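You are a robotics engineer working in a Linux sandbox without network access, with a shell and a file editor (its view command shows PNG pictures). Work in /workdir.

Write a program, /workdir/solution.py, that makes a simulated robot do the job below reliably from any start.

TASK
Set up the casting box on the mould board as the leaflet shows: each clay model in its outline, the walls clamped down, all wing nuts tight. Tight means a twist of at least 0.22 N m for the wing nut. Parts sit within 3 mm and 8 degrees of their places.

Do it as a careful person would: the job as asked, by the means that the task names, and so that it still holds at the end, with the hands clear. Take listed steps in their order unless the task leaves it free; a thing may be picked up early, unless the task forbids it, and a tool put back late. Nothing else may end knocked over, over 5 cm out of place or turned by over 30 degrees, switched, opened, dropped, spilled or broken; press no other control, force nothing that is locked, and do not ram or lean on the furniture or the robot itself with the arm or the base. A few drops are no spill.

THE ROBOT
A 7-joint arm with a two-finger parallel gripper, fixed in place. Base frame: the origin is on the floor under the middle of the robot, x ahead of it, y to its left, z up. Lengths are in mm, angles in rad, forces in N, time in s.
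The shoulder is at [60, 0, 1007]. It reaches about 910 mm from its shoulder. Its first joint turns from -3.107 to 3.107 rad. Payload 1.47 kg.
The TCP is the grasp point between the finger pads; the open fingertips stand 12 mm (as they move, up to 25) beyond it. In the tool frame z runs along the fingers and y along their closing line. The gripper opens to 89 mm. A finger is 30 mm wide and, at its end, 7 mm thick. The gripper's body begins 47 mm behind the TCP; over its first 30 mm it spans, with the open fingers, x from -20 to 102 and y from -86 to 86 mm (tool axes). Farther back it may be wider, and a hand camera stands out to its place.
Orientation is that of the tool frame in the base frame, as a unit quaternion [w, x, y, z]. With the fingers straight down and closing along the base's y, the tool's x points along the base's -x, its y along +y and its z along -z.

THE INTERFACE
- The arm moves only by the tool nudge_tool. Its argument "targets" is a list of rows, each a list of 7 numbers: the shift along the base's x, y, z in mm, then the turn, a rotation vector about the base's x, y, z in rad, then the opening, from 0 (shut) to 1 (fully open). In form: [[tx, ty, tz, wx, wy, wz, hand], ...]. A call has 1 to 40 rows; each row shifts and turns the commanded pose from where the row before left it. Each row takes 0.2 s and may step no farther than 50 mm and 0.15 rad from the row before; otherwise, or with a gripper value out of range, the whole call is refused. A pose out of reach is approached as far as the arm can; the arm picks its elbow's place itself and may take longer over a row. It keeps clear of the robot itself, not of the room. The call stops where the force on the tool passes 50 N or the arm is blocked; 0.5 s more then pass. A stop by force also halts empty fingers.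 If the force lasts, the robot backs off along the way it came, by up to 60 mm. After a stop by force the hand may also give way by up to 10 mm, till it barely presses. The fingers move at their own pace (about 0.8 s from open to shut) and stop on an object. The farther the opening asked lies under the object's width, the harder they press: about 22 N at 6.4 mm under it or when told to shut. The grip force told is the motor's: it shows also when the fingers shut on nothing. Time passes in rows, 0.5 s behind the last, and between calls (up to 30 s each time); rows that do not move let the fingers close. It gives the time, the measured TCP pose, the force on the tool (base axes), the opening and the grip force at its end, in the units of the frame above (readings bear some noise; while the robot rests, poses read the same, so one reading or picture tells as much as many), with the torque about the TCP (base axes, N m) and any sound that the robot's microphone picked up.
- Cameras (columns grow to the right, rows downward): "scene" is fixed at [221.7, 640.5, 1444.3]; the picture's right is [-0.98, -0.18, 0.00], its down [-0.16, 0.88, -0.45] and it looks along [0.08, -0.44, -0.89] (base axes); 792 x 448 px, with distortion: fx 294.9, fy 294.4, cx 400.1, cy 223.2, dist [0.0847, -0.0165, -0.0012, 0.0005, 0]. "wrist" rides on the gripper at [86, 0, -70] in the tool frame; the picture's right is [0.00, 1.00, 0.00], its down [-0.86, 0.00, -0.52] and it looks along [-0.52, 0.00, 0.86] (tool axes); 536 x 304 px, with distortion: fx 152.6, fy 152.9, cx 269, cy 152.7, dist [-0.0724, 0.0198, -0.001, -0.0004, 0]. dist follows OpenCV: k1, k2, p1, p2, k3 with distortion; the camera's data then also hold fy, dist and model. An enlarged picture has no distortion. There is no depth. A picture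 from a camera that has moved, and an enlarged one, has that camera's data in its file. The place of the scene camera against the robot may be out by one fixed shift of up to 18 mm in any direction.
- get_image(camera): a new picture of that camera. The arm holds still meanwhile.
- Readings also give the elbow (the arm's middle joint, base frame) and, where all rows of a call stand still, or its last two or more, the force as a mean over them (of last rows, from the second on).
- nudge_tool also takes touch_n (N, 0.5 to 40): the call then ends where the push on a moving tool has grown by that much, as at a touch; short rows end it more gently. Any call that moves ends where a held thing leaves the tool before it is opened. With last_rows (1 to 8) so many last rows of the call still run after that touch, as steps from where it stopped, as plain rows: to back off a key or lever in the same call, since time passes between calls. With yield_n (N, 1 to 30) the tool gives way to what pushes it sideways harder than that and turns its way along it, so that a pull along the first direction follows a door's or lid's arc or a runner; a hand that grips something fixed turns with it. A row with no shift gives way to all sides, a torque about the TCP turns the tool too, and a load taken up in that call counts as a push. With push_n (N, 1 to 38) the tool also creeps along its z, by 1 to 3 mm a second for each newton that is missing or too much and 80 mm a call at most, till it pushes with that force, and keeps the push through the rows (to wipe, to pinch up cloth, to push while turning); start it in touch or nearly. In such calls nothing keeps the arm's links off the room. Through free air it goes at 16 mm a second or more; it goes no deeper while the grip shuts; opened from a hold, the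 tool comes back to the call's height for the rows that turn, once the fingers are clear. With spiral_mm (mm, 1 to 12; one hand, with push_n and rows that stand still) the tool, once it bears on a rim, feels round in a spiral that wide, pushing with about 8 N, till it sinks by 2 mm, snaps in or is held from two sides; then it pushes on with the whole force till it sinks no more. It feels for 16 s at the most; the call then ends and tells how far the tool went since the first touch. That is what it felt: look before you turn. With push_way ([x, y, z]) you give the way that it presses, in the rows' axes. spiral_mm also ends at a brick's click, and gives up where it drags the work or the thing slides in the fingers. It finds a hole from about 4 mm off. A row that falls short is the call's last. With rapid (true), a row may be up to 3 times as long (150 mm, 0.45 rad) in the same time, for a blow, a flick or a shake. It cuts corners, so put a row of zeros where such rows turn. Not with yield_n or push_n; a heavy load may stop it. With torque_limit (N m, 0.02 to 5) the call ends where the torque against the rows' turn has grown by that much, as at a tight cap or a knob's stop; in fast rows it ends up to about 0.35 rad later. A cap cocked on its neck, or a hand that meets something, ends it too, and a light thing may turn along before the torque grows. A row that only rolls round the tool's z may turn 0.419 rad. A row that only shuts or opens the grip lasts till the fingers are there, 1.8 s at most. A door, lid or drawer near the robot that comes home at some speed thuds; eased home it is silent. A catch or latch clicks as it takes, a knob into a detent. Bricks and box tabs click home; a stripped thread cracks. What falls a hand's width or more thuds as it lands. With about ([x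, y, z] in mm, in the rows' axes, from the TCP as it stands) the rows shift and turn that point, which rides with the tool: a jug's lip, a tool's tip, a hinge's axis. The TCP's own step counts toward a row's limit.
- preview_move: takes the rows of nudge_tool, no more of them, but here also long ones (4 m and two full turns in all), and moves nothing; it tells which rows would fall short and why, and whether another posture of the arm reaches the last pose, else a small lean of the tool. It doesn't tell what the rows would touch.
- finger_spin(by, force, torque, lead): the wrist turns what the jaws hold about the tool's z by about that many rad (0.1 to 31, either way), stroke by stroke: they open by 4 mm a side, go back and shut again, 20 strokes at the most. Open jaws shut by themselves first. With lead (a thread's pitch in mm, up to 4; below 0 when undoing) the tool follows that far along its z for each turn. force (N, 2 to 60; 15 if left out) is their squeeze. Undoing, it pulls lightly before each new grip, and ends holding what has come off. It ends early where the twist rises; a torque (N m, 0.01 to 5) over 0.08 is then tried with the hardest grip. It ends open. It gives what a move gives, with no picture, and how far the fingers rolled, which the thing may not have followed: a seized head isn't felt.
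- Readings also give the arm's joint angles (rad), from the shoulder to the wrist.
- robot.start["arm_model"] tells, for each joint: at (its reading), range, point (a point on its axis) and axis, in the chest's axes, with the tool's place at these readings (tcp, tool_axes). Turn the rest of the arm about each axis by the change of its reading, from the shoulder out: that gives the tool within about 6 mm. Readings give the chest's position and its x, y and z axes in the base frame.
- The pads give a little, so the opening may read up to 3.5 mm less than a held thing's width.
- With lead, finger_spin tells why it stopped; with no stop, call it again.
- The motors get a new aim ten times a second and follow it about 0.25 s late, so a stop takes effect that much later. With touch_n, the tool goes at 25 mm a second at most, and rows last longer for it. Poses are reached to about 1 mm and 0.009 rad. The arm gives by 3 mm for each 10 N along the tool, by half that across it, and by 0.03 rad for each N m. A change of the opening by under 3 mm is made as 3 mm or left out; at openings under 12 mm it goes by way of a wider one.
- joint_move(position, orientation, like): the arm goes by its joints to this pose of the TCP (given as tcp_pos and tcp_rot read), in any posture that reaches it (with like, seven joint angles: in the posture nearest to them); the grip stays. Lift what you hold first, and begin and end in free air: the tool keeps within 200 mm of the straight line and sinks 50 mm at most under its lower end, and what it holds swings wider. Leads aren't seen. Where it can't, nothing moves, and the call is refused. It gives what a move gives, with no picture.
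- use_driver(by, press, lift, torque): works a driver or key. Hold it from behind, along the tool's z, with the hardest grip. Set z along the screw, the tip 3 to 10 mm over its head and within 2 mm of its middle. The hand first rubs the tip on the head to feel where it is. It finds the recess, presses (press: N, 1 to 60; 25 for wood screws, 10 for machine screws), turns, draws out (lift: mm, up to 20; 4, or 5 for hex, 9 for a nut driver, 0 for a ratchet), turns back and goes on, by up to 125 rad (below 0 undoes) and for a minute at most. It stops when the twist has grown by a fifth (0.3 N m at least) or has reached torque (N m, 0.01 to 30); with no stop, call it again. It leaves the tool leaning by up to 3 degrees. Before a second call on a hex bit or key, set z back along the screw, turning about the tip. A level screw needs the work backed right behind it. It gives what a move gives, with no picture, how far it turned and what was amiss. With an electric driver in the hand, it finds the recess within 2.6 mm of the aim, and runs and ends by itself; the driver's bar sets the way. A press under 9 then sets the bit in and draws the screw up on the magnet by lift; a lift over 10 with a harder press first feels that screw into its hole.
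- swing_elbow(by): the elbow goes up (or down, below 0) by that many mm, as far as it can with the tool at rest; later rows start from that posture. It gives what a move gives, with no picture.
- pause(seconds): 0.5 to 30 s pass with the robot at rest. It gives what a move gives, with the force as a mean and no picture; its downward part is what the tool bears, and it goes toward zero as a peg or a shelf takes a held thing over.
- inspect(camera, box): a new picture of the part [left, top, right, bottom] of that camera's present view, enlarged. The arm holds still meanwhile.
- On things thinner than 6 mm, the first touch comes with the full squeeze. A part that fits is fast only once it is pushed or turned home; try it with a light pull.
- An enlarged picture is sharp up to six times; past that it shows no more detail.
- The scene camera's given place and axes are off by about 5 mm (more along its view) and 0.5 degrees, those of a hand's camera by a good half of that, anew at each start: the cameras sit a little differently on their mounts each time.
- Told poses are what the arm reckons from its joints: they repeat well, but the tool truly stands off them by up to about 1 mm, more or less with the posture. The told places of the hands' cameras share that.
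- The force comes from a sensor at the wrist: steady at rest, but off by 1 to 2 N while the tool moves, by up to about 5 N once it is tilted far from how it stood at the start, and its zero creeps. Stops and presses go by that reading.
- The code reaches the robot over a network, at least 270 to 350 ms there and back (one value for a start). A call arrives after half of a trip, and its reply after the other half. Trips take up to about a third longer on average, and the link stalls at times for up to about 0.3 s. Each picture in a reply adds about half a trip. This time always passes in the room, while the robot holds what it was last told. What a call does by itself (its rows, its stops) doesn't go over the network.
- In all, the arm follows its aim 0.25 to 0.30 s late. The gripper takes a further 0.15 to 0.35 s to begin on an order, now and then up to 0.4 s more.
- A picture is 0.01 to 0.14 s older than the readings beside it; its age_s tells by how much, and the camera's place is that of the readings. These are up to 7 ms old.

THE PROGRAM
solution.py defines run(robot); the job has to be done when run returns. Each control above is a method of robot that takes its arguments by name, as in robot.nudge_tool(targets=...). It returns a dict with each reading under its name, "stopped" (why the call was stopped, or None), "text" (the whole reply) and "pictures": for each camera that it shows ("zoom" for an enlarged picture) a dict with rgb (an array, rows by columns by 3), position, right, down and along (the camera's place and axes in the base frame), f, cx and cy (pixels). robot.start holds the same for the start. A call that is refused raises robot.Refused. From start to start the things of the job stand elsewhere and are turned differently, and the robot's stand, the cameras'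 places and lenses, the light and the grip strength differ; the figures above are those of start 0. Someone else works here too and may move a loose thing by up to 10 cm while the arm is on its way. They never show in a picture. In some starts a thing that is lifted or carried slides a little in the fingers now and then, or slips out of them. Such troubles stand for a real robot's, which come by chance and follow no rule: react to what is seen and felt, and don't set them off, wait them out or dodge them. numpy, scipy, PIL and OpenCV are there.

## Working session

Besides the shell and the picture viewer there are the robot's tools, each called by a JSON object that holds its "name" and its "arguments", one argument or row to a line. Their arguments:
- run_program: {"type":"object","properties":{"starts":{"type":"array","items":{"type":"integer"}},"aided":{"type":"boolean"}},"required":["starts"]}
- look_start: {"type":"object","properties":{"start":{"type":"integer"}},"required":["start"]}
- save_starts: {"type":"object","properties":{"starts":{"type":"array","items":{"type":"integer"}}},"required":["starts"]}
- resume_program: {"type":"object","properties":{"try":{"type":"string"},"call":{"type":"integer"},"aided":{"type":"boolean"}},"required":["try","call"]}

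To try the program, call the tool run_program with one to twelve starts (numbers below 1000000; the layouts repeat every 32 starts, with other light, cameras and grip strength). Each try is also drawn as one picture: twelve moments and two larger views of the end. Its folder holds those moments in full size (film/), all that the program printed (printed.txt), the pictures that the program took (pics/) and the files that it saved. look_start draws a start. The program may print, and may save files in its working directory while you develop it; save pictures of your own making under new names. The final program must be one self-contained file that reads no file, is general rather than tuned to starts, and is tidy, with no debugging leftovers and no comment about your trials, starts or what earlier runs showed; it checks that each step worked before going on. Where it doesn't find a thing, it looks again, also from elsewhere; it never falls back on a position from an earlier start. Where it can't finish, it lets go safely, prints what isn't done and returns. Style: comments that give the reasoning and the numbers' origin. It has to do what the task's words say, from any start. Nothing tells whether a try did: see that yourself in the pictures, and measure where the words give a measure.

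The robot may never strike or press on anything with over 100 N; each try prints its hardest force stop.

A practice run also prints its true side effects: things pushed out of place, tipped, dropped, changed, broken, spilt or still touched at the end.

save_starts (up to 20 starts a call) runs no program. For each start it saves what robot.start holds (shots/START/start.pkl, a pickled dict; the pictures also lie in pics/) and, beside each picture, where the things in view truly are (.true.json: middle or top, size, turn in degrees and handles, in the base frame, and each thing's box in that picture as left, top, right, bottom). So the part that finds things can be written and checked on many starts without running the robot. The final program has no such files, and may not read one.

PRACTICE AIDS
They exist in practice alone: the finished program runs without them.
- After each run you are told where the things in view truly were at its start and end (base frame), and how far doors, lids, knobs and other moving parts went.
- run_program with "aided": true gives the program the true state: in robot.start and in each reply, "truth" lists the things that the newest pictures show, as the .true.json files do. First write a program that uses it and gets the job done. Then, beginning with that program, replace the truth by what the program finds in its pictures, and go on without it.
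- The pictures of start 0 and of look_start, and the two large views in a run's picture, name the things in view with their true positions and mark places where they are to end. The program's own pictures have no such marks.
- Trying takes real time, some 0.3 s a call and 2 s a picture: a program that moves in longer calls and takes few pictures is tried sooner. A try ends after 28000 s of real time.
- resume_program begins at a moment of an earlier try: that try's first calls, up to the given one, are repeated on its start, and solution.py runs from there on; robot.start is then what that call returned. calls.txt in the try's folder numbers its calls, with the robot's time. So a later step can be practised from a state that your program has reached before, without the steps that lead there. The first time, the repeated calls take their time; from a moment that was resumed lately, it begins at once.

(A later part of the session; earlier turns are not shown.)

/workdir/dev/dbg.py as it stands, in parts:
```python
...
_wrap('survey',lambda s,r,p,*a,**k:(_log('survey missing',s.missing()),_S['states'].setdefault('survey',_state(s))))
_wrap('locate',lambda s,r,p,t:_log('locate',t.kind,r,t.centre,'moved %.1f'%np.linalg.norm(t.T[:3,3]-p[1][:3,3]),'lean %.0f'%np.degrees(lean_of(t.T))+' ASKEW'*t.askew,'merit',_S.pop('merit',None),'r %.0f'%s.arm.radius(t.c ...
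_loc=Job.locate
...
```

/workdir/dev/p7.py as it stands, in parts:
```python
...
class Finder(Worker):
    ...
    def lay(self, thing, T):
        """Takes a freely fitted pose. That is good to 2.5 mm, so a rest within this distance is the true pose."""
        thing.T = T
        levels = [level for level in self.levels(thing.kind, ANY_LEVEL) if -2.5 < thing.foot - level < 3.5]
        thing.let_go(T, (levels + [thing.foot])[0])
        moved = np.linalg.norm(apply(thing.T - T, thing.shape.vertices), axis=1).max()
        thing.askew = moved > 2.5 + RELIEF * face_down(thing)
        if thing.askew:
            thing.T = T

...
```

```bash
cd /workdir && sed -i "s/' ASKEW'\*t.askew/' ASKEW'*bool(t.askew)/" dev/dbg.py && sed -i 's/thing.askew = moved > 2.5 + RELIEF \* face_down(thing)/thing.askew = bool(moved > 2.5 + RELIEF * face_down(thing))/' dev/p7.py && cat dev/labc.py dev/chaos_part.py && cat dev/p6.py dev/p7.py
```

```text
# ---- practice only ----
def _persist(self,step,*arguments):
    trouble=None;fails=0
    for _ in range(13):
        try:
            if trouble:
                self.clear_hand();trouble=None
            if step(*arguments): return
        except Failed as failure:
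            trouble=failure;self.shaken=True;fails+=('slipped' not in str(failure))+9*('to be found' in str(failure))
            if fails>5: break
    raise trouble or Failed('too many steps')
Job.persist=_persist
_NAME={'long wall':'long mould','short wall':'short mould'}
def _strays(j,kind):
    return [t for t in (_S.get('truth') or []) if _NAME.get(kind,kind) in t['name'] and not any(o.kind==kind and np.linalg.norm(o.centre-t['centre'])<9 for o in j.bench.things)]
_find0=Job.find
def _find_once(self,kind,near):
    _S['last']=(self.bench.loose(kind)+[_S.get('last')])[0]
    thing=_S['last']=_find0(self,kind,near)
    tr=[t for t in (_S.get('truth') or []) if _NAME.get(kind,kind) in t['name']]
    if tr:
        t=min(tr,key=lambda t:np.linalg.norm(thing.centre-t['centre']))
        if t['tilt']>2 and kind!='nut' or thing.askew or np.linalg.norm(thing.centre-t['centre'])>5: _log('   truth',t['centre'],t['tilt'],t['foot_top_z'])
    return thing
Job.find=_find_once
def _lost(j,kind,e):
    _log('CHAOS LOST',kind,e);print('LOST',kind,e);t=_S['last']
    with contextlib.suppress(Failed):
        j.clear_hand()
    if t in j.bench.things and not t.placed: j.bench.things.remove(t)
    with contextlib.suppress(Failed):
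        j.go_to_view(t.centre,300);j.look(box(t.shape.vertices,t.T,250));s=_strays(j,kind)
        if not s: j.arm.robot.get_image(camera='scene');s=_strays(j,kind)
        for x in sorted(s,key=lambda x:np.linalg.norm(t.centre-x['centre']))[:1]:
            c=np.array(x['centre']);_log('   stray',apply(inv(j.bench.board),c),x['tilt'],x['foot_top_z'],'away %.0f'%np.linalg.norm(c-t.centre))
            if c[2]>700:
                j.bench.clutter.append((Shape([(rect(-x['size'][0]/2,x['size'][0]/2,-20,20),0,x['foot_top_z'][1]-740)],step=50),flat(*c[:2],740,np.radians(x['yaw']))))
                j.go_to_view(c,210 if t.long else 150);j.look(box(t.shape.vertices,flat(*c,np.radians(x['yaw'])),40))
def _try(j,kind,place):
    try: j.persist(j.install,kind,place);return True
    except Failed as e: _lost(j,kind,e);return False
def _begin(robot):
    j=Job(robot);_S['rng']=np.random.default_rng(int(abs(j.pictures['wrist']['rgb'].astype(int).sum()))%100000)
    j.find_board()
    for tiles in TILES:
        if j.missing(): j.survey(tiles)
    return j
_C=dict(armed=None,done=[])
_travel0=Job.travel
def _travel(s,T):
    if s.held and np.linalg.norm(T[:2,3]-s.arm.T[:2,3])>60:
        if sum(t is s.held for t in _C['done'])<_MAX and _S['rng'].random()<_P.get(s.held.kind,_P['model']): _C['armed']=s;_C['done'].append(s.held)
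    try: return _travel0(s,T)
    finally: _C['armed']=None
Job.travel=_travel
_rows0=Arm.rows
def _rows(a,steps,gaps=None,**o):
    j=_C['armed']
    if j is None or gaps: return _rows0(a,steps,gaps,**o)
    _C['armed']=None
    k=int(_S['rng'].integers(0,max(1,len(steps)-3)))
    steps=steps[:k+4]; g=a.gap+14
    _rows0(a,steps,[0]*k+[g]*(len(steps)-k))
    _rows0(a,[STILL]*2,[0]*2)
    a.stopped='the held thing left the tool'; a.aim=a.T
    _log('CHAOS drop',j.held.kind,'row',k,'at',apply(inv(j.bench.board),a.T[:3,3]))
Arm.rows=_rows
def _run(robot):
    j=_begin(robot);ok=True
    for kind in KIT:
        if kind==_STOP or kind in('bar','short wall','washer') and not ok: return
        for place in KIT[kind]:
            if not _try(j,kind,place) and kind not in MODELS:
                ok=False
                if not (kind in('washer','nut') and j.bench.loose(kind) and _try(j,kind,place)): break
            if not j.bench.loose(kind): break
        if kind=='washer': KIT['nut']=[p for p in KIT['nut'] if j.bench.part_at('washer',p)]


# ---------------------------------------------------------------------------
# Looking and moving among the things.
# ---------------------------------------------------------------------------
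# The camera's line to what it is aimed at, in the tool frame: nearly along the fingers and well clear of them.
SIGHT = np.array([-0.17, 0, 1])
WRIST_LIMIT = 2.75    # the joint ends at 3.05 and drifts by up to 0.3 against this angle


class NoWay(Failed):
    """A move wasn't begun."""


class FellShort(Failed):
    """The arm ended near its aim, but didn't reach it."""


class Worker:
    def __init__(self, robot):
        self.arm = Arm(robot)
        self.pictures = robot.start["pictures"]
        self.mount = inv(self.arm.T) @ told_camera(self.pictures["wrist"])
        self.correction, self.white = np.eye(4), None
        self.ceiling = self.pictures["scene"]["position"][2] - 60    # the scene camera hangs over the table
        self.bench = None
        self.elbow_play = 0.3    # each move lets the elbow drift sideways a little, which eats up reach
        self.held = self.hold = self.width = None    # the thing in the jaws, its pose there, its width

    def hand_points(self, T, gap):
        wrist = apply(flat(0, 0, 0, -self.arm.polar(T)[3]), WRIST_POINTS)
        return apply(T, np.vstack([body_points(round(gap)), wrist]))

    def moving_points(self, T):
        """Points all over the hand, with the tool at T, and over what it holds."""
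        points = [self.hand_points(T, self.arm.gap), apply(T, finger_points(round(self.arm.gap))[::3])]
        return np.vstack(points + ([apply(T @ self.hold, self.held.shape.point)] if self.held else []))

    def reaches(self, T, in_passing=False):
        """Whether the arm gets to T with its wrist bent (a straight wrist may flip) and under the ceiling.

        Poses in passing have looser limits, so that there is a way between any two that are within the strict ones.
        """
        q, slack = self.arm.posture(T), float(in_passing)
        return (q is not None and q[5] > 0.33 - 0.13 * slack
                and abs(self.arm.polar(T)[3]) < WRIST_LIMIT + 0.1 + 0.05 * slack
                and self.hand_points(T, 0)[:, 2].max() < self.ceiling + 20 * slack)

    def routes(self, start, target):
        """Up, across and down: level with the higher end first, and drawn in toward the robot if need be."""
        def over(T, z):
            poses = (shifted(T, UP * rise) for rise in np.arange(z - T[2, 3], 0, -15))
            return next(filter(self.reaches, poses), T)

        ends = [self.arm.polar(T) for T in (start, target)]
        low, high = sorted(end[2] for end in ends)
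        for z in [*np.arange(high, self.ceiling - 200, 15), *np.arange(high - 20, low, -20)]:
            first, last = over(start, z), over(target, z)
            for radius in (np.inf, 620, 500, 380):
                if radius == np.inf or radius < max(end[1] for end in ends):
                    middle = [self.arm.cartesian([end[0], min(end[1], radius), z, *end[3:]]) for end in ends]
                    corners = [start, first, *middle, last, target]
                    yield [(a, b) for a, b in zip(corners, corners[1:]) if not np.allclose(a, b, atol=1e-3)]
        yield [(start, target)]

    def travel(self, target):
        """Goes to target by a way that keeps 12 mm beside and 10 mm above everything."""
        arm, heights = self.arm, self.bench.heights(12, self.held)

        def lift(T):    # straight up from a free pose is free
            return any(np.allclose(T[:2], end[:2], atol=1e-3) and T[2, 3] > end[2, 3] - 0.1
                       for end in (arm.aim, target))

        def free(T):    # it isn't known to 25 mm how far down a thing hangs that was taken askew
            return heights.room(self.moving_points(T)) > (35 if self.held and self.held.askew else 10)

        # A part is carried low for as far as the way is free, so that it stays near if it slips.
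        level = arm.path(arm.aim, shifted(target, UP * (arm.aim[2, 3] - target[2, 3])), 14, 0.06) if self.held else []
        routes = itertools.chain(([(arm.aim, start)] + legs for start in list(itertools.takewhile(free, level))[-2:-1]
                                  for legs in self.routes(start, target)), self.routes(arm.aim, target))
        for legs in routes:
            poses = [T for a, b in legs for T in arm.path(a, b, 14, 0.06) if not lift(T)]
            if all(map(free, poses)) and all(self.reaches(T, in_passing=True) for T in poses[::4]):
                # It also goes at half speed. The motors lag, so a row of rest keeps them from cutting a corner.
                step = 22 if self.held else 45
                arm.follow([T for a, b in legs for T in arm.path(a, b, step) + [b]], rest=1)
                return self.arrive(target)
        raise NoWay("there is no free way for the hand")

    def move(self, target, step=20.0):
        self.arm.move(target, step)
        self.arrive(target)

    def rise(self, height):
        self.move(shifted(self.arm.aim, UP * height), 15 if self.held else 30)

    def arrive(self, target):
        arm, stopped = self.arm, self.arm.stopped
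        self.check_grip()
        distance, angle = arm.error(target)
        if stopped or distance > 5 or angle > 0.04:
            arm.aim = arm.T
            if stopped:
                raise Failed(f"the arm didn't arrive ({stopped})")
            self.elbow_play = 0.1
            raise FellShort("the arm fell short")
        arm.settle()

    def lower(self, target, step, touch, way=UP):
        """Goes down in a line to target's height or until it touches; gives how far above that it ended."""
        arm, start = self.arm, self.arm.aim
        arm.move(shifted(start, way / way[2] * (target[2, 3] - start[2, 3])), step, touch_n=touch)
        if arm.stopped:    # a touch leaves the commanded pose on the line that it came down
            arm.aim = shifted(start, way / way[2] * (arm.T[2, 3] - start[2, 3]))
        self.check_grip()
        return arm.T[2, 3] - target[2, 3]

    def check_grip(self):
        arm, thing = self.arm, self.held
        if not thing:
            return
        thing.T = arm.T @ self.hold
        if arm.stopped and "force" not in arm.stopped:
            arm.set_gap(0)    # gives empty fingers the time to shut
        if arm.gap < 2.5:    # less than a nut's wing, the thinnest thing here
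            fall = self.bench.heights(1, thing).room(apply(thing.T, thing.shape.vertices))
            self.held, thing.T, thing.askew = None, shifted(thing.T, -UP * max(fall, 0)), True
            raise Failed(f"the {thing.kind} slipped out of the fingers")
        if arm.gap < self.width - 6 and not thing.askew:
            self.width = arm.gap
            raise Failed(f"the {thing.kind} has turned in the fingers")

    def look(self, points):
        """An enlarged picture from the hand camera that holds these points."""
        arm, camera = self.arm, self.arm.T @ self.mount
        lens = Picture({**self.pictures["wrist"], **dict(zip(("right", "down", "along", "position"), camera[:3].T))},
                       self.correction)
        size = np.array(lens.rgb.shape[1::-1])
        pixels = lens.project(points).clip(0, size)
        half = size / 2 * np.clip(((np.ptp(pixels, axis=0) + 4) / size).max(), 1 / 6, 1)
        middle = np.clip((pixels.min(0) + pixels.max(0)) / 2, half, size - half)
        reply = arm.robot.inspect(camera="wrist", box=[round(v) for v in (*(middle - half), *(middle + half))])
        # The fingers are drawn 1 mm wide of their places, lest they hide the edges that they touch.
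        fingers = [(finger_shape(round(arm.gap + 2)), arm.T)]
        return Picture(reply["pictures"]["zoom"], self.correction, fingers, self.white)

    def tool_pose(self, point, wrist, out=0.0, side=0.0):
        """The pose with the TCP at a point, leaning outward and sideways by these angles."""
        bearing, radius, z, *_ = self.arm.polar(flat(*point) @ FINGERS_DOWN)
        c, s = np.cos(bearing), np.sin(bearing)
        return self.arm.cartesian([bearing, radius, z, wrist, out * s + side * c, side * s - out * c])

    def view_pose(self, point, height, wrist, out=0.0, side=0.0):
        """The tool pose from which the camera looks at a point from that height above it."""
        T = self.tool_pose(point, wrist, out, side)
        ray = T[:3, :3] @ SIGHT
        return shifted(T, ray * height / ray[2] - T[:3, :3] @ self.mount[:3, 3])

    def go_to_view(self, point, height, wrist=0.0, out=0.0, side=0.0):
        """Travels to the free view of a point that is most like the one asked for."""
        arm, heights = self.arm, self.bench.heights(14)
        options = sorted(itertools.product((1, 0.87, 0.75, 1.25, 1.5), {wrist, 0, 1.2, -1.2, 2.3, -2.3},
                                           np.arange(-0.36, 0.9, 0.12)),
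                         key=lambda o: abs(o[0] - 1) + abs(o[1] - wrist) / 2 + abs(o[2] - out))
        poses = (self.view_pose(point, height * scale, turn, lean, side) for scale, turn, lean in options)
        free = (T for T in poses if heights.room(self.moving_points(T)) > 15 and self.reaches(T))
        for T in itertools.islice(free, 6):
            with contextlib.suppress(NoWay):
                with contextlib.suppress(FellShort):    # the picture is as good from near by
                    self.travel(T)
                if abs(arm.joints[2]) > self.elbow_play and not side and heights.room(self.moving_points(T)) > 40:
                    arm.straighten(T)
                return
        raise NoWay("there is no free place for the camera")


# ---------------------------------------------------------------------------
# Knowing where things are.
# ---------------------------------------------------------------------------
RACK_FLOOR = 6.0    # the walls stand that far above the table
AS_LAID_OUT, ON_TABLE, ANY_LEVEL = range(3)    # how a thing that is looked for may lie
# How much of a part has to show its colour. Brass glints, and a washer is small and has a hole.
COLOUR_SHARE = {**dict.fromkeys(KIT, 0.55), "washer": 0.35, "nut": 0.15}
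# The table is surveyed in tiles of 430 x 340 mm round the board; the second set lies across the first's seams.
TILE_HALF = (215, 170)
TILES = ([(0, 250), (-400, 250), (-400, -60), (0, -60), (400, -60), (400, 280)],
         [(500, 100), (250, -100), (250, 150), (200, 300), (-200, 300), (-250, 100), (-250, -100), (-520, 100)])
# Large things are identified first, so that parts of them aren't taken for small ones.
SURVEY_ORDER = (["leaflet"], ["tub"], ["bar"], ["long wall"], ["short wall"], list(MODELS), ["nut"], ["washer"])


class Finder(Worker):
    def find_board(self):
        """Finds the board, and from several views of it the hand camera's true place."""
        arm = self.arm
        arm.set_gap(FULL_GAP)
        # The arm may start above the ceiling, with its wrist at the end stop and its elbow to one side.
        height = min(arm.T[2, 3], self.ceiling - 295)
        self.rise(height - arm.T[2, 3])
        arm.straighten(self.tool_pose(arm.T[:3, 3], 0))
        score, board = max((spot_board(Picture(data), arm.shoulder, 800) for data in self.pictures.values()),
                           key=lambda found: found[0])
        for bearing in (0.3, 1.0, -0.4, 1.7):
            if score > 0.6:
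                self.bench = Bench(board, arm.shoulder)
                self.go_to_view(board[:3, 3], 260, out=0.12)
                guesses = [board @ flat(0, 0, z, yaw + half) for z in range(-24, 25, 12)
                           for yaw in np.radians(range(-4, 5, 2)) for half in (0, np.pi)]
                picture = self.look(box(OUTLINES.point, board, 36))
                fit = fit_outlines(picture, guesses, 36)
                if fit.support > 0.7:
                    return self.calibrate(picture, fit.T)
            # The arm may hide the board: look again, with both cameras, with the arm elsewhere.
            arm.move(arm.cartesian([bearing, 380, height, 0, 0, 0]))
            views = [Picture(arm.robot.get_image(camera=name)["pictures"][name]) for name in self.pictures]
            score, board = max((spot_board(view, arm.shoulder, 800) for view in views), key=lambda found: found[0])
        raise Failed("the mould board wasn't found")

    def calibrate(self, picture, board):
        pictures, boards, self.white = [picture], [board], white_of(picture, board)
        board = flat(*board[:3, 3], yaw_of(board))
        self.bench = Bench(board, self.arm.shoulder)
        sideways = unit(np.cross(UP, board[:3, 3] - self.arm.shoulder))
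        # Turning the wrist shows the camera's offset, leaning its height, and going sideways its roll.
        for shift, wrist, out, side in ((0, 2.3, 0, 0), (0, 1.1, 0, 0.3), (140, 0, 0.1, 0), (0, 0, 0.4, 0),
                                        (-140, 0, 0.1, 0), (0, -1.1, 0, -0.3), (0, -2.3, 0, 0), (0, 0, -0.15, 0)):
            T = self.view_pose(board[:3, 3] + shift * sideways, 215, wrist, out, side)
            if not self.reaches(T):
                continue
            with contextlib.suppress(NoWay):
                self.travel(T)
                picture = self.look(box(OUTLINES.point, board, 12))
                fit = fit_outlines(picture, [shifted(board, UP * z) for z in (-5, 0, 5)], 15)
                if fit.support > 0.7:
                    pictures.append(picture)
                    boards.append(fit.T)
        self.correction, board, scatter = calibrate(pictures, boards)
        if len(pictures) < 4 or scatter > 0.8:
            raise Failed("the views of the board don't agree")
        self.bench = Bench(board, self.arm.shoulder)

    def missing(self):
        wanted = {"leaflet": 1, "tub": 1, **{kind: len(places) for kind, places in KIT.items()}}
        kinds = [thing.kind for thing in self.bench.things]
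        return [kind for kind, count in wanted.items() for _ in range(count - kinds.count(kind))]

    def levels(self, kind, where):
        """The heights at which a kind of thing is looked for."""
        table, board = self.bench.table, self.bench.board[2, 3]
        levels = [table + RACK_FLOOR] * ("wall" in kind) + [table]
        if where == ANY_LEVEL and kind in KIT:
            levels += {board, board + KIT[kind][0][2, 3] + THREAD_START * (kind == "nut")}
        return levels

    def identify(self, pictures, frame, half, kinds, keep, least, where, without=None):
        """Things of these kinds that the pictures show beside the known ones, the clearest first."""
        bench, heights, found = self.bench, self.bench.heights(1, without), []
        for level in self.levels(kinds[0], where):
            search = Search(pictures, shifted(frame, UP * (level - frame[2, 3])), half, bench.screens(without))
            for kind, rests in itertools.product(kinds, (RESTS, FALLEN, AWKWARD)[:where + 1]):
                for merit, T, picture in search.find(kind, rests.get(kind, []), keep):
                    thing = Thing(kind, T, rests is AWKWARD)
                    buried = bench.on_board(thing) and level + 8 < bench.board[2, 3]
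                    gap = heights.room(apply(T, thing.shape.point))
                    floating = gap > (RACK_FLOOR if on_edge(thing) else RELIEF) + 0.5
                    if "wall" in kind and rests is not RESTS:    # its few straight edges match in many ways
                        merit -= 0.1
                    if kind in KIT and colour_share(picture, kind, T, search.known) < COLOUR_SHARE[kind]:
                        merit -= 0.35
                    # The tub's outline is so plain that a part of it is enough.
                    if merit > (0.6 if kind == "tub" else least) and not buried and not floating:
                        if self.is_genuine(thing, picture):
                            found.append((merit, thing))
        return [thing for _, thing in sorted(found, key=lambda f: -f[0])]

    def patches(self, pictures, frame, half, kind, without=None):
        bench, family = self.bench, kind.split()[-1]
        things = [t for t in bench.things if t is not without]
        alike = [t for t in things if t.kind.endswith(family) or t.kind not in KIT]    # the leaflet shows them all
        board, pegs, *studs = bench.fixtures
        table = Shape([(bench.ground, -1, 0)], step=2000), flat(0, 0, bench.table)
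        return Patches(kind, pictures, frame, half, [table, board],
                       [(t.shape, t.T) for t in alike] + bench.rack * (family == "wall") + studs * (kind == "washer"),
                       [(t.shape, t.T) for t in things if t not in alike] + bench.rack + [pegs] + studs)

    def is_genuine(self, model, picture):
        """Whether a model is no empty outline, which shows its pegs, and is the right way up: a back shows holes.

        Pegs and holes are darker than their surroundings by a tenth or more.
        """
        if model.kind not in MODELS:
            return True
        sight = unit(model.centre - picture.eye)
        for name in MODELS:
            place = self.bench.board @ KIT[name][0] @ flat(0, 0, 4)
            if (np.linalg.norm(np.cross(sight, place[:3, 3] - picture.eye)) < 8
                    and peg_tone(picture, name, place) < 0.94):
                return False
        if upright(model):
            return peg_tone(picture, model.kind, model.T @ OVERTURNED) > 0.88
        return not face_down(model) or peg_tone(picture, model.kind, model.T) < 0.88

    def survey(self, tiles, where=AS_LAID_OUT):
        """Looks the table over for whatever isn't on the bench's list."""
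        bench, pictures, frame, half = self.bench, [], self.bench.board @ flat(0, 130, -BOARD_THICK), (660, 375)
        for x, y in tiles:
            tile = bench.board @ flat(x, y, -BOARD_THICK)
            with contextlib.suppress(NoWay):
                self.go_to_view(tile[:3, 3], 300, out=0.36)
                pictures.append(self.look(apply(tile, np.c_[rect(-1, 1, -1, 1) * TILE_HALF, np.zeros(4)])))
        if not pictures:
            raise Failed("the camera can't be brought over the table")
        views = [plan_view(picture, coloured(picture, "table") - 0.5, frame, half, 5) for picture in pictures]
        y, x = np.nonzero(ndimage.binary_opening(sum(colour * seen ** 2 for colour, seen in views) > 0, iterations=4))
        bench.extend(apply(frame, 5 * np.c_[x, y, 0 * x] - (*half, 0)))
        for group in SURVEY_ORDER:
            missing = [kind for kind in self.missing() if kind in group]
            if missing:
                keep = 4 + 2 * missing.count(missing[0])
                for thing in self.identify(pictures, frame, half, sorted(set(missing)), keep, 0.72, where):
                    if thing.kind in self.missing() and self.fits_in(thing):
                        bench.things.append(thing)
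                        bench.extend(apply(thing.T, thing.shape.vertices))
        for kind in set(self.missing()) & set(KIT) if where == ANY_LEVEL else []:
            for spot in self.patches(pictures, frame, half, kind).spots()[:1]:
                bench.things.append(Thing(kind, flat(*spot) @ pose(-SHAPES[kind].middle), askew=True))
        walls = [thing for thing in bench.loose() if "wall" in thing.kind]
        if walls and not bench.rack:
            x, y, _ = np.mean([wall.centre for wall in walls], axis=0)
            bench.rack = [(RACK, flat(x, y, bench.table, yaw_of(walls[0].T)))]

    def fits_in(self, thing):
        """Whether a newly found thing has its place to itself."""
        x, y, _ = apply(inv(thing.T), self.bench.board[:3, 3])
        if thing.kind == "leaflet" and (-y < abs(x) or apply(inv(self.bench.board), thing.centre)[1] < 0):
            return False    # it stands behind the board and faces it; elsewhere a table's corner looks the same
        inner = apply(thing.T, thing.shape.middle + 0.8 * (thing.shape.point - thing.shape.middle))
        return not any(other.shape.holds(apply(inv(other.T), inner)).any() for other in self.bench.things)

    def locate(self, thing):
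        """Brings a thing's pose up to date by a close look; if it has gone, by wider looks and from other sides."""
        frame, tried = flat(*thing.centre), []
        if not thing.askew and not thing.bad_grasps:
            wrist = wrap(self.arm.polar(thing.T @ FINGERS_DOWN)[3] + np.pi / 2, np.pi) if thing.long else 0.0
            self.go_to_view(thing.centre, 210 if thing.long else 150, wrist)
            picture = self.look(box(thing.shape.vertices, thing.T, 22))
            half = [thing.shape.radius + 22] * 2
            for match in self.identify([picture], frame, half, [thing.kind], 4, 0.9, ON_TABLE, thing)[:1]:
                thing.T = match.T
                return True
        half = [thing.shape.radius + 160] * 2
        for wrist in (0, 1.5, -1.5):
            self.go_to_view(thing.centre, 260, wrist)
            picture = self.look(box(thing.shape.vertices, thing.T, 160))
            matches = self.identify([picture], frame, half, [thing.kind], 6, 0.8, ANY_LEVEL, thing)
            spots = self.patches([picture], frame, np.add(half, 100), thing.kind, thing).spots()
            for spot in [match.centre for match in matches[:1]] + spots[:2] + [thing.centre]:
                if all(np.linalg.norm(spot - other) > 20 for other in tried):
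                    tried.append(spot)
                    if self.examine(thing, spot):
                        return True
        return False

    def examine(self, thing, spot):
        """Looks at a spot from three sides, which tells heights and tilts; says whether the thing lies there."""
        kind, shape, frame, pictures = thing.kind, thing.shape, flat(*spot), []
        reach = np.array((70, 70, 45) if thing.long else (20, 20, 30))
        for out, side in ((0, 0), (0.25, 0.35), (0.25, -0.35)):
            with contextlib.suppress(NoWay):
                self.go_to_view(spot, 230 if thing.long else 150, 0, out, side)
                pictures.append(self.look(box(np.zeros((1, 3)), frame, (shape.radius + 25, shape.radius + 25, 20))))
        if len(pictures) < 2:
            return False
        half, screens = reach[:2] + shape.radius + 15, self.bench.screens(thing)
        poses = [match.T for match in self.identify(pictures, frame, half, [kind], 4, 0.75, ANY_LEVEL, thing)[:4]]
        patches, found = self.patches(pictures, frame, half, kind, thing), []
        poses += [patches.fit(reach)] if patches.spots() else []
        # An outline hardly tells which way round a thing lies, so each is also tried turned over about its axes.
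        for T, axis in itertools.product(poses, np.eye(4, 3)):
            fit = refine(shape, T @ turned(shape.middle, np.pi * axis), pictures, (3, 3, 3, 0.1, 0.1, 0.1),
                         screens=screens)
            # The true thing gets 0.85 to 1.4, a look-alike up to 0.65. In a tie the upright one wins.
            merit = fit.support + patches.covered(fit.T).mean() / 2 + 0.02 * fit.T[2, 2]
            in_view = fit.count > len(shape.edges_from(apply(inv(fit.T), pictures[0].eye)))    # one full view's worth
            if in_view and fit.support > 0.45 and merit > 0.72 and self.is_genuine(Thing(kind, fit.T), pictures[0]):
                found.append((merit, fit.T))
        if found:
            self.lay(thing, max(found, key=lambda f: f[0])[1])
        return bool(found)

    def lay(self, thing, T):
        """Takes a freely fitted pose. That is good to 2.5 mm, so a rest within this distance is the true pose."""
        thing.T = T
        levels = [level for level in self.levels(thing.kind, ANY_LEVEL) if -2.5 < thing.foot - level < 3.5]
        thing.let_go(T, (levels + [thing.foot])[0])
        moved = np.linalg.norm(apply(thing.T - T, thing.shape.vertices), axis=1).max()
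        thing.askew = bool(moved > 2.5 + RELIEF * face_down(thing))
        if thing.askew:
            thing.T = T

    def find(self, kind, near):
        """A loose thing of this kind, freshly located."""
        bench = self.bench
        for tiles in (None, *TILES):
            if tiles:
                self.survey(tiles, ANY_LEVEL)
            # What has been missed twice waits until its fellows are out of the way.
            for thing in sorted(bench.loose(kind), key=lambda t: (len(t.bad_grasps) // 2, not upright(t),
                                                                  np.linalg.norm(t.centre - near))):
                if self.locate(thing):
                    return thing
                bench.things.remove(thing)
        raise Failed(f"no {kind} is to be found")
```

```bash
cd /workdir && cat dev/p8.py
```

```text
# ---------------------------------------------------------------------------
# Taking things and putting them in their places.
# ---------------------------------------------------------------------------
# How far above its place a part first meets what takes it (a model meets its pegs).
ENTRY = {"long wall": GROOVE_DEPTH, "short wall": WALL_HEIGHT, "bar": STUD_TOP - WALL_TOP,
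         "washer": STUD_TOP - WALL_TOP - BAR_THICK, "nut": 10.5, **dict.fromkeys(MODELS, 11.0)}
# In how many turns about the vertical a part fits its place.
SYMMETRY = {**dict.fromkeys(MODELS, 1), "leaf": 2, "long wall": 2, "short wall": 2, "bar": 2, "washer": 8, "nut": 24}
# Leans of the hand about its closing line and across it, the safest first. Across, one finger stands
# higher than the other: by 5 to 8 mm for the last ones, which is all that the low parts allow.
LEANS = ((0, 0), (0.2, 0), (0.35, 0), (0.5, 0), (0, 0.14), (0.35, 0.14), (0.55, 0.14), (0.7, 0.2))


class Fitter(Finder):
    def choose(self, thing, grasps, goals=()):
        """The best free grasp, and the best of the goals for it, or None."""
        whole = self.bench.heights(6)
        maps = [(self.bench.heights(margin, thing), margin, cost)
                for margin, cost in ((7, 0), (4, 0.7), (2, 2), (0.5, 5))]

        def trouble(grasp, T, gap):
            fingers = apply(T, finger_points(round(grasp.width), round(gap)))
            cost = next((cost for heights, margin, cost in maps
                         if margin >= grasp.margin and heights.room(fingers) > 0.3), np.inf)
            if cost == np.inf or whole.room(self.hand_points(T, gap)) < 4:
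                return np.inf
            in_reach = self.reaches(T) and self.reaches(shifted(T, UP * 50))
            return cost + 0.3 * abs(self.arm.polar(T)[3]) if in_reach else np.inf

        for grasp in grasps:    # what has failed three times isn't tried again
            misses = sum(map(grasp.is_like, thing.bad_grasps))
            grasp.cost += 5 * misses if misses < 3 else np.inf
        least, best = np.inf, None
        for grasp in sorted(grasps, key=lambda grasp: grasp.cost):
            cost = grasp.cost + trouble(grasp, grasp.T, grasp.gap) if grasp.cost < least else np.inf
            for goal in (goals or [None]) if cost < least else []:
                total = cost + (trouble(grasp, goal @ inv(grasp.hold), grasp.width + 8) if goals else 0)
                if total < least:
                    least, best = total, (grasp, goal)
        return best

    def goals(self, kind):
        """The poses in which a part may be let go in the first open place of its kind."""
        place = self.bench.board @ next(place for place in KIT[kind] if not self.bench.part_at(kind, place))
        turns = np.linspace(0, 2 * np.pi, SYMMETRY[kind], endpoint=False)
        return [place @ flat(0, 0, THREAD_START * (kind == "nut"), turn) for turn in turns]

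    def plan(self, thing):
        """The grasp for a thing's next step and the pose that it leads to (none for a lying thing), or None."""
        if thing.askew:
            return None
        if not upright(thing):
            return self.choose(thing, tipping_grasps(thing))
        return self.choose(thing, placing_grasps(thing), self.goals(thing.kind))

    def pick(self, thing, grasp):
        arm = self.arm
        thing.bad_grasps.append(grasp.T)    # until it has held
        arm.set_gap(grasp.gap)
        fingers = apply(grasp.T, finger_points(round(grasp.width), round(grasp.gap)))
        depth = (apply(thing.T, thing.shape.vertices) @ grasp.way).max() - (fingers @ grasp.way).min()
        self.travel(shifted(grasp.T, grasp.way * (depth + 12)))
        if self.lower(grasp.T, 3.5, 4, grasp.way) > 2.5:
            raise Failed(f"a finger met something on the way down to the {thing.kind}")
        self.lift(thing, grasp)
        thing.bad_grasps.clear()

    def lift(self, thing, grasp):
        arm = self.arm
        arm.set_gap(0)
        self.width = arm.gap
        if not grasp.least < self.width < grasp.width + 4:
            arm.set_gap(grasp.gap)
            raise Failed(f"the jaws shut to {self.width:.0f} mm, the {thing.kind} measures {grasp.width:.0f}")
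        self.held, self.hold = thing, grasp.hold
        self.rise(30)

    def release(self, play=4.0, rise=60.0):
        self.held = None
        self.arm.set_gap(self.arm.gap + 2 * play)
        if rise:
            self.rise(rise)

    def grounded(self, T):
        """The tool pose T, raised or lowered until the held thing or a finger touches the table."""
        points = np.vstack([apply(self.hold, self.held.shape.vertices), finger_points(round(self.width))])
        return shifted(T, UP * (self.bench.table - apply(T, points)[:, 2].min()))

    def free_spots(self, poses_at, margin):
        """Tool poses with the held thing on the table and a margin away from all else, the nearest first.

        poses_at(point) gives the tool poses to try with the TCP over a point.
        """
        arm, bench, shape = self.arm, self.bench, self.held.shape
        wide, near = bench.heights(margin, self.held), bench.heights(10, self.held)
        spots = [arm.cartesian([bearing, radius, bench.table + 60, 0, 0, 0])[:3, 3]
                 for radius in range(380, 661, 20) for bearing in np.arange(-1.5, 2.4, 0.05)]
        for spot in sorted(spots, key=lambda spot: np.linalg.norm(spot - arm.T[:3, 3])):
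            for T in poses_at(spot) if wide.room(spot[None]) > 59 and bench.on_table([spot], 10) else []:
                T = self.grounded(T)
                if (wide.room(apply(T @ self.hold, shape.point)) > -1 and near.room(self.hand_points(T, 60)) > 4
                        and bench.on_table(box(shape.vertices, T @ self.hold, 0), 10)):
                    yield T

    def go_to_spot(self, poses_at, above):
        """Travels to above(T) for a free spot T, if possible one from which the held thing can make its next step."""
        thing = self.held

        def spots():    # with room to topple, or for the fingers on any side, or just free
            for margin in (55, 32, 10)[not thing.askew:]:
                yield from itertools.islice(self.free_spots(poses_at, margin), 300)

        def promising(T):
            thing.let_go(T @ self.hold, self.bench.table)
            planned = self.plan(thing)
            # The wrist keeps 0.5 rad in hand, as the thing won't lie just as planned.
            return planned and abs(self.arm.polar(planned[0].T)[3]) < WRIST_LIMIT - 0.5

        best = [] if thing.askew else itertools.islice(filter(promising, spots()), 3)
        for T in itertools.chain(best, itertools.islice(spots(), 0, None, 25)):
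            with contextlib.suppress(NoWay):
                self.travel(above(T))
                return T
        raise Failed(f"there is no free spot for the {thing.kind}")

    def put_down(self, T, play, rise):
        """From just above T, lowers the held thing until the table takes it, and lets it go."""
        early = self.lower(shifted(T, -UP * 25), 1.5, 2.5) - 25
        if early > RELIEF + 2 and not self.held.askew:
            # Either something lies there, or the thing hangs lower than thought: another spot will tell.
            self.bench.clutter.append((self.held.shape, self.held.T))
            self.hold = inv(self.arm.T) @ shifted(self.held.T, -UP * early)
            raise Failed(f"the {self.held.kind} touched down too early")
        if abs(self.arm.aim[2, 1]) > 0.1:    # the lower finger sinks as it opens
            self.rise(play * abs(self.arm.aim[2, 1]))
        self.held.let_go(self.held.T, self.bench.table)
        self.release(play, rise)

    def righted(self):
        """The tool's turn that brings the held thing toward its nearest rest, leaning by 35 degrees at most."""
        tool = pose(turn=rotvec(self.arm.T))
        if not self.held.askew:
            return tool
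        turn = righting(self.held.kind, tool @ self.hold)
        turns = (pose(turn=share * turn) @ tool for share in np.linspace(1, 0, 20))
        return next((T for T in turns if -T[2, 2] > np.cos(0.61)), tool)

    def set_aside(self):
        """Puts the held thing down where the upright hand reaches it easily."""
        arm, askew, tool = self.arm, self.held.askew, self.righted()

        def poses_at(spot):
            swing = arm.polar(flat(*spot) @ FINGERS_DOWN)[0] - arm.polar(arm.T)[0]
            turns = sorted(np.arange(-3, 3, 0.5), key=abs)
            return filter(self.reaches, (flat(*spot, swing + turn) @ tool for turn in turns))

        self.put_down(self.go_to_spot(poses_at, lambda T: shifted(T, UP * (40 if askew else 25))), 7, 0)
        if askew:    # going straight up, a leaning finger would push it back
            self.move(arm.aim @ pose(-UP * 30))
        self.rise(60)

    def fetch(self, thing, grasps=fetching_grasps):
        """Moves a thing from where it can't be taken properly, leaning the hand as little as its reach needs."""
        for along, across in LEANS:
            if across and on_edge(thing) and not thing.askew:    # it would be tilted, and topple when let go
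                break
            best = self.choose(thing, grasps(thing, along, across))
            if best:
                self.pick(thing, best[0])
                self.set_aside()
                return True
        return False

    def pushes(self, thing):
        """Free ways to push a thing with the back of a shut finger, as (first tool pose, shift); the plainest first."""
        bench, points, fingers = self.bench, apply(thing.T, thing.shape.point), finger_points(0)
        whole, others = bench.heights(6), bench.heights(1, thing)
        for (along, across), length, turn in itertools.product(
                ((0, 0), (0.25, 0), (0, 0.3), (0.4, 0.4), (0, 0.6)), (45, 75, 105), np.radians(range(0, 360, 15))):
            line = flat(*thing.centre, yaw_of(bench.board) + turn)
            # The finger, 7 mm thick, comes down 13 mm behind the thing and ends 2 mm above the table.
            x, y, _ = apply(inv(line), points).T
            back = y[np.abs(x) < 30].min() - 20
            way = np.linspace(0, length + 13, 12)[:, None] * line[:3, 1]
            middles = thing.centre + way * length / (length + 13)
            # It may graze what it lies against, so only its inner four fifths need a free way.
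            if (others.room((0.8 * (points - thing.centre) + middles[:, None]).reshape(-1, 3)) < -1
                    or not bench.on_table(middles[-1:], 5)):
                continue
            for lean, half in itertools.product(both_ways(along, across), (0, np.pi)):
                T = line @ flat(0, back, 0, half) @ FINGERS_DOWN @ pose(turn=(*lean, 0)) @ pose(-UP * tip_length(0))
                T = shifted(T, UP * (thing.foot + 2 - apply(T, fingers)[:, 2].min()))
                if all(self.reaches(shifted(T, shift)) for shift in (way[0], way[-1], UP * 50)):
                    for start in (shifted(T, offset * line[:3, 0]) for offset in (0, 8, -8, 14, -14)):
                        if all(others.room(apply(start, fingers) + shift) > 0.3
                               and whole.room(self.hand_points(start, 0) + shift) > 4 for shift in way):
                            yield start, way[-1]
                            break

    def shove(self, thing):
        """Pushes a thing along the table to where the jaws can take it; says whether there was a way."""
        arm = self.arm
        for T, shift in self.pushes(thing):
            start, thing.T = thing.T, shifted(thing.T, shift - 13 * unit(shift))
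            if any(self.choose(thing, fetching_grasps(thing, *lean)) for lean in LEANS[:4]):
                end, thing.T = thing.T, start
                arm.set_gap(0)
                self.travel(shifted(T, UP * 40))
                if self.lower(T, 3.5, 4) > 2.5:
                    raise Failed(f"a finger met something behind the {thing.kind}")
                arm.rows([np.r_[shift / 30, 0, 0, 0]] * 30 + [STILL] * 2, touch_n=6)
                thing.T = end
                self.move(shifted(arm.aim, -5 * unit(shift)))
                self.rise(50)
                return True
            thing.T = start
        return False

    def make_way(self, thing):
        """Gets a thing, or else a neighbour that hems it in, onto a free spot."""
        if not thing.askew and (self.fetch(thing) or not on_edge(thing) and self.shove(thing)):
            return
        if self.fetch(thing, rough_grasps):
            return
        thing.bad_grasps.append(np.eye(4))    # no grasp at all counts as a miss, too
        for other in sorted(self.bench.loose(), key=lambda t: np.linalg.norm(t.centre - thing.centre))[1:4]:
            apart = np.linalg.norm(apply(other.T, other.shape.point) - thing.centre, axis=1).min()
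            close = apart < thing.shape.radius + 40
            if close and "wall" not in other.kind and self.locate(other) and self.fetch(other):
                return
        raise Failed(f"the {thing.kind} can't be taken where it lies")

    def stand_up(self, thing, grasp):
        """Tips a lying thing onto its foot: the hand leans over, in the arm's own plane, and lets it go on the table.

        The hand can't lean far enough for a nut whose axis dips, so that one is first laid level. A model that
        lies face down is first stood on its rim, where the jaws keep it from rolling while they take it anew.
        """
        angles = [NUT_DIP] if dipping(thing) else [np.radians(87) - WALL_HEAD_START] if thing.long else TIPPINGS
        twice = face_down(thing)
        self.pick(thing, grasp)

        def poses_at(spot):
            poses = [self.tool_pose(spot, 0, angle) for angle in angles] if self.arm.radius(spot) > 510 else []
            return [T for T in poses if self.arm.posture(T) is not None]    # nearer in, the elbow would fold up

        tipped = self.go_to_spot(poses_at, lambda T: self.tool_pose(T[:3, 3] + UP * 100, 0))
        above = self.arm.aim
        if abs(self.arm.joints[2]) > 0.1:
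            self.arm.straighten(above)
        try:
            self.move(shifted(tipped, UP * 100))
            self.move(shifted(tipped, UP * 12))
            if twice:
                self.put_down(tipped, 2, 5)
                grasp = tipping_grasps(thing)[0]
                grasp.least = MODEL_THICK    # it may have rolled a little
                self.move(grasp.T)
                self.lift(thing, grasp)
                tipped = self.grounded(tipped)
                self.move(shifted(tipped, UP * 20))
            self.put_down(tipped, min(7.5, (grasp.gap - grasp.width) / 2) if thing.long else 7.5, 0)
            if thing.long:    # a finger has to come out of the slot the way it went in
                tipped = self.arm.aim @ pose(-UP * 20)
                self.move(tipped, 5)
        finally:
            self.arm.move(shifted(tipped, UP * 100), 20)
            self.arm.move(above)

    def measure_hold(self):
        """Finds how the held thing really sits in the jaws."""
        thing, tool = self.held, self.arm.T
        shape, axes, expected = thing.shape, tool[:3, :3], tool @ self.hold
        picture = self.look(box(shape.vertices, expected, 14))
        # The jaws square and centre a flat-sided thing; the rest is as the grasp left it.
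        firm = (3, 0.3, 0.3, 0.004, 0.01, 0.003) if thing.long else (2.5, 1, 0.7, 0.02, 0.02, 0.1)
        fit = refine(shape, expected, [picture], firm, axes)
        # It may also have slid along the pads, or turned between them.
        pitches, yaws = (np.arange(-0.2, 0.21, 0.02), [0]) if thing.long else [np.arange(-0.3, 0.31, 0.1)] * 2
        pad = pose((0, 0, tip_length(self.width) - 6))
        poses = [tool @ pad @ pose(turn=(0, pitch, yaw)) @ inv(pad) @ self.hold for pitch in pitches for yaw in yaws]
        for guess in sweep(shape, poses, grid(axes[:, 0], axes[:, 2], 14, 8, 1), [picture], 0.7):
            slid = refine(shape, guess, [picture], np.multiply(firm, (1, 1, 4, 1, 4, 1)), axes)
            if slid.support > fit.support + 0.06:
                fit = slid
        if fit.support < 0.45:
            raise Failed(f"the {thing.kind} doesn't sit in the jaws as it should")
        self.hold = inv(tool) @ fit.T
        return fit

    def take_anew(self, goal, hold):
        """Stands the held wall on the level surface beside its place, and takes it again with this hold.

        The camera sees a held wall edge on, and may miss that it has slid or tilted by a few mm.
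        """
        outward = -np.sign(apply(inv(goal), self.bench.board[:3, 3])[1])
        T = goal @ flat(14, 13 * outward, ENTRY[self.held.kind])    # clear of the groove and of all slots
        self.travel(shifted(T @ inv(self.hold), UP * 25))
        self.lower(shifted(T @ inv(self.hold), -UP * 8), 2, 3)
        self.arm.set_gap(self.width + 6)
        self.hold = hold
        self.move(T @ inv(hold))
        self.arm.set_gap(0)

    def seat(self, goal):
        """Lowers the held part into its place, which the height of the hand then tells.

        The fits leave under 1 mm of play, about what the arm is out by. So a part that lands on a rim is
        lifted and tried 0.9 to 1.7 mm aside, each time in a new direction (by the golden angle, 2.4 rad).
        """
        arm, thing, kind, first_hold = self.arm, self.held, self.held.kind, self.hold
        # A peg or a groove's rim holds a part up by 4 to 6 mm, the top of a stud by 10 mm or more.
        slack = 2.0 if kind in MODELS else 2.5 if "wall" in kind else 4.5
        for attempt in range(3):
            if attempt and "wall" in kind:
                self.take_anew(goal, first_hold)
                self.rise(5)
            else:
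                self.travel(shifted(goal @ inv(self.hold), UP * (ENTRY[kind] + (25 if thing.long else 12))))
            self.measure_hold()
            height = ENTRY[kind] + 5
            for probe in range(7):
                radius, angle = 0.9 * probe ** 0.35, 2.4 * (probe + 7 * attempt) - 0.8
                home = goal @ flat(radius * np.cos(angle), radius * np.sin(angle), 0) @ inv(self.hold)
                self.move(shifted(home, UP * height))
                for step, touch in ((2, 3), (1.5, 7)):
                    if height > 0.8:
                        height = self.lower(shifted(home, -UP * 4), step, touch) - 4
                if height <= slack:
                    return
                if height > ENTRY[kind] + 1.5 and not thing.long:
                    # It hangs lower than thought. A picture tells the direction to it well, but not the distance.
                    sight = self.hold[:3, 3] - self.mount[:3, 3]
                    self.hold, height = shifted(self.hold, sight * (height - ENTRY[kind]) / sight[2]), ENTRY[kind]
                self.rise(3)
                height += 3
            self.rise(max(0, ENTRY[kind] + 12 - height))
        raise Failed(f"the {kind} doesn't go into its place")

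    def sits(self, thing, picture=None):
        """Whether a part is seen at its pose, within 2.3 mm and 5 degrees, from here or from another side."""
        for wrist in (None, 0.8, -0.8):
            if wrist:
                self.go_to_view(thing.centre, 210 if thing.long else 150, wrist)
            if wrist or not picture:
                picture = self.look(box(thing.shape.vertices, thing.T, 12))
            fit = refine(thing.shape, thing.T, [picture], (3, 3, 0.2, 0.003, 0.003, 0.1),
                         screens=self.bench.screens(thing))
            off = difference(fit.T, thing.T, np.eye(3))
            if fit.support > 0.5 and np.linalg.norm(off[:3]) < 2.3 and abs(off[5]) < 0.09:
                return True
        return False

    def clear_hand(self):
        """After any trouble: ends with the jaws empty and above the things."""
        if not self.held:
            self.arm.set_gap(self.arm.gap + 8)
        heights = self.bench.heights(2, self.held)
        self.rise(np.clip(25 - heights.room(self.moving_points(self.arm.T)), 0, 70))
        if self.held:
            self.set_aside()
```

```bash
cd /workdir && cat dev/p9.py
```

```text
# ---------------------------------------------------------------------------
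# The wing nuts, and the job as a whole.
# ---------------------------------------------------------------------------
SNUG, TIGHT = 0.15, 0.4    # N m; the job asks for 0.22, and the wrist's reading is good to 0.04
# How near to its place, in shifts and turns, a washer or nut has to be seen to count as being on its stud.
ARRIVED = dict.fromkeys(("washer", "nut"), (3, 3, 4, 0.1, 0.1, np.pi))
TWIST_RATE = 8.0    # N m for each rad that the hand turns against a seated nut (it feels like 6 to 10)


class Job(Fitter):
    clamped = False
    shaken = False    # whether there has been trouble since the last review

    def grip_nut(self, nut, way=1):
        """The tool pose that takes a nut on its stud by the hub, with the wrist wound back for a turn this way."""
        return min((grasp.T for grasp in hub_grasps(nut)),
                   key=lambda T: (way * self.arm.polar(T)[3] + WRIST_LIMIT) % (2 * np.pi))

    def regrip(self, nut, way=1):
        """Opens past the wings, winds the wrist back and shuts again."""
        arm, T = self.arm, self.grip_nut(nut, way)
        back = arm.polar(arm.aim)[3] - arm.polar(T)[3]
        count = int(abs(back) / 0.4) + 1    # a row that only rolls may turn 0.419 rad
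        steps = [STILL, difference(T @ flat(0, 0, 0, back), arm.aim, np.eye(3))]
        steps += [np.r_[0, 0, 0, 0, 0, back / count]] * count + [STILL] * 2
        arm.rows(steps + [STILL] * 2, [NUT_SPAN + 10] * len(steps) + [0] * 2)
        if arm.stopped or abs(arm.gap - 2 * NUT_HUB) > 4:
            raise Failed("the jaws didn't get hold of a nut on its stud")
        self.hold = inv(T) @ nut.T

    def turn_nut(self, nut, angle, pace, **options):
        """Turns the gripped nut down its thread (up, below 0), in strokes; says whether the twist stopped it."""
        arm, way = self.arm, np.sign(angle)
        while way * angle > 0.01:
            stroke = min(way * angle, WRIST_LIMIT - way * arm.polar(arm.aim)[3])
            if stroke < min(way * angle, 1.0):
                self.regrip(nut, way)
                continue
            start, wrist = arm.aim @ self.hold, arm.polar(arm.aim)[3]
            turns = way * np.linspace(0, stroke, int(stroke / pace) + 2)[1:]
            arm.follow([start @ flat(0, 0, -PITCH * a / 2 / np.pi, -a) @ inv(self.hold) for a in turns], **options)
            turned = arm.polar(arm.aim)[3] - wrist
            nut.T = nut.T @ flat(0, 0, -PITCH * turned / 2 / np.pi, -turned)
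            if arm.stopped:
                return True
            angle -= turned
        return False

    def reach_nut(self, nut):
        """Looks how a nut stands on its stud, and brings the open jaws down beside the flats of its wings."""
        self.arm.set_gap(NUT_SPAN + 10)
        self.travel(shifted(self.grip_nut(nut), UP * 32))
        picture, screens = self.look(box(nut.shape.vertices, nut.T, 14)), self.bench.screens(nut)
        poses = [nut.T @ flat(0, 0, 0, yaw) for yaw in np.arange(-1.6, 1.6, 0.08)]
        fit = max((refine(nut.shape, T, [picture], (0.4, 0.4, 2, 0.003, 0.003, 0.1), screens=screens)
                   for T in sweep(nut.shape, poses, grid(UP, UP, 8, 0, 1), [picture], 0.7, screens)),
                  key=lambda fit: fit.support)
        if fit.support < 0.5:
            nut.T = nut.T @ flat(0, 0, 0, 1.0)    # so that the next look comes from another side
            raise Failed("a nut isn't seen on its stud")
        nut.T = flat(*nut.T[:2, 3], fit.T[2, 3], yaw_of(fit.T))
        if self.lower(self.grip_nut(nut), 4, 4) > 2.5:
            raise Failed("a finger met something beside a nut")

    def screw_on(self, place):
        """Starts a nut that rests on its stud's thread, and runs it down to 1 mm above its washer."""
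        arm, nut, seat = self.arm, self.bench.part_at("nut", place), (self.bench.board @ place)[2, 3]
        self.reach_nut(nut)
        nut.T[2, 3] = min(nut.T[2, 3], seat + THREAD_START)
        for _ in range(6):
            self.regrip(nut)
            # The arm gives by 2.5 mm under 5 N: so much it presses while turning, and then pulls.
            arm.move(shifted(arm.aim, -UP * 2.5))
            self.turn_nut(nut, WRIST_LIMIT - arm.polar(arm.aim)[3], 0.14, torque_limit=SNUG)
            low = arm.T[2, 3]
            arm.move(shifted(arm.aim, UP * 5.5))
            caught = arm.T[2, 3] - low < 1.5
            arm.move(shifted(arm.aim, UP * (low - arm.aim[2, 3])))
            nut.T[2, 3] = (arm.aim @ self.hold)[2, 3]
            if caught:
                self.turn_nut(nut, max(0, nut.T[2, 3] - seat - 1) / PITCH * 2 * np.pi, 0.4, torque_limit=SNUG)
                self.release(8)
                return True
        raise Failed("a nut doesn't take the thread")

    def tighten(self, place, twist, undo=0.0):
        """Turns a nut until it withstands a twist while the hand rests, and then back by undo.

        The jaws take the hub, and when that slips they come up against the flats of the wings.
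        """
        arm, nut, seat = self.arm, self.bench.part_at("nut", place), (self.bench.board @ place)[2, 3]
        self.reach_nut(nut)
        zero = arm.torque[2]
        self.regrip(nut)
        for _ in range(120):    # the bar gives: the last 0.3 N m may take 2 rad
            felt = arm.torque[2] - zero
            if felt >= twist or nut.T[2, 3] < seat - 3:
                break
            if felt < 0.05 and not self.turn_nut(nut, np.pi, 0.1, torque_limit=0.13):
                continue
            # A stop lets the twist go again, so the rest is done in steps that can't overshoot by much.
            self.turn_nut(nut, (twist + 0.1 - felt) / TWIST_RATE, 0.04)
        if felt < twist:
            raise Failed("a nut turns on without getting tight")
        if nut.T[2, 3] > seat + 3:    # a picture tells the height within 1.2 mm
            raise Failed("a nut has jammed above its washer")
        if undo:
            self.turn_nut(nut, -undo, 0.14)
        self.release(8)
        return True

    def clamp(self):
        """Tightens the two nuts of each bar by turns.

        A bar rocks on its wall: the first nut levers the far end up until the second nut stops it.
        So the first is eased again, by the 0.8 rad that the wings have between the jaws and 1 rad
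        more, which lets the second bring the bar down level. The last round proves that all four hold.
        """
        places = KIT["nut"]
        for first, second in (places[::2], places[1::2]):
            self.persist(self.tighten, first, SNUG, 1.8)
            for place in (second, first):
                self.persist(self.tighten, place, TIGHT)
        for place in places[::-1]:
            self.persist(self.tighten, place, TIGHT)
        self.clamped = True

    def install(self, kind, place):
        """Takes a part one step toward its place; says whether it is there."""
        if self.bench.part_at(kind, place):
            return True
        goals = self.goals(kind)
        thing = self.find(kind, goals[0][:3, 3])
        offs = np.abs([difference(thing.T, goal, np.eye(3)) for goal in goals])
        if not thing.askew and (offs < ARRIVED.get(kind, (1.5, 1.5, 1.5, 0.03, 0.03, 0.07))).all(1).any():
            thing.T, thing.placed = flat(*goals[0][:3, 3], yaw_of(thing.T)), True    # it has dropped into its place
            return True
        if self.shaken and not self.bench.on_board(thing) and not self.review():
            return False
        grasp, goal = self.plan(thing) or (None, None)
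        if not grasp:
            self.make_way(thing)
        elif goal is None:
            self.stand_up(thing, grasp)
        else:
            self.pick(thing, grasp)
            self.seat(goal)
            thing.T = goal
            self.release(rise=100 if thing.long else 60)
            if not self.sits(thing):
                raise Failed(f"the {kind} isn't seen in its place")
            thing.placed = True
        return thing.placed

    def persist(self, step, *arguments):
        """Repeats a step until it says that it is done, freeing the hand after any trouble."""
        trouble = None
        for _ in range(20):
            try:
                if trouble:
                    self.clear_hand()
                    trouble = None
                if step(*arguments):
                    return
            except Failed as failure:
                trouble, self.shaken = failure, True
                print(f"Trying again: {trouble}.")
        raise trouble or Failed("a part can't be brought to where the hand can take it")

    def assemble(self, kinds):
        for kind in kinds:
            for place in KIT[kind]:
                self.persist(self.install, kind, place)
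                if kind == "nut":
                    self.persist(self.screw_on, place)

    def review(self):
        """Says whether the parts that a knock can shift are still in their places; any that isn't is put back."""
        bench, self.shaken = self.bench, False
        locked = any(bench.part_at("short wall", place) for place in KIT["short wall"])
        parts = [(kind, place, bench.part_at(kind, place))
                 for kind in list(MODELS) + ["long wall"] * (not locked) for place in KIT[kind]]
        self.arm.set_gap(FULL_GAP)
        self.go_to_view(bench.board[:3, 3], 230, out=0.17)
        picture = self.look(box(OUTLINES.point, bench.board, 12))
        strays = [(kind, place, part) for kind, place, part in parts
                  if part and not self.sits(part, None if part.long else picture)]
        for _, _, part in strays:
            part.placed, part.askew = False, True
        for kind, place, _ in strays:
            self.persist(self.install, kind, place)
        return not strays

    def run(self):
        self.find_board()
        for tiles in TILES:
            if self.missing():
                self.survey(tiles)
        self.assemble(MODELS)
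        self.persist(self.review)
        self.assemble(KIT)
        self.clamp()
        self.persist(self.review)    # this also leaves the open hand well above the box

    def give_up(self, trouble):
        """Lets go safely and tells what is left to do."""
        left = ["everything"]
        if self.bench:
            with contextlib.suppress(Failed):
                self.clear_hand()
            if self.held:    # there was no way to a free spot: it goes down gently where it is
                with contextlib.suppress(Failed):
                    self.lower(flat(0, 0, self.bench.table), 4, 3)
                    self.release()
            counts = {kind: sum(not self.bench.part_at(kind, place) for place in KIT[kind]) for kind in KIT}
            left = [f"placing {count} x {kind}" for kind, count in counts.items() if count]
            left += ["tightening the nuts"] * (not self.clamped)
        print(f"Stopped, because {trouble}. Not done: {', '.join(left) or 'the last check'}.")


def run(robot):
    job = Job(robot)
    try:
        job.run()
        print("The casting box is set up and clamped.")
    except Failed as trouble:
        job.give_up(trouble)
```

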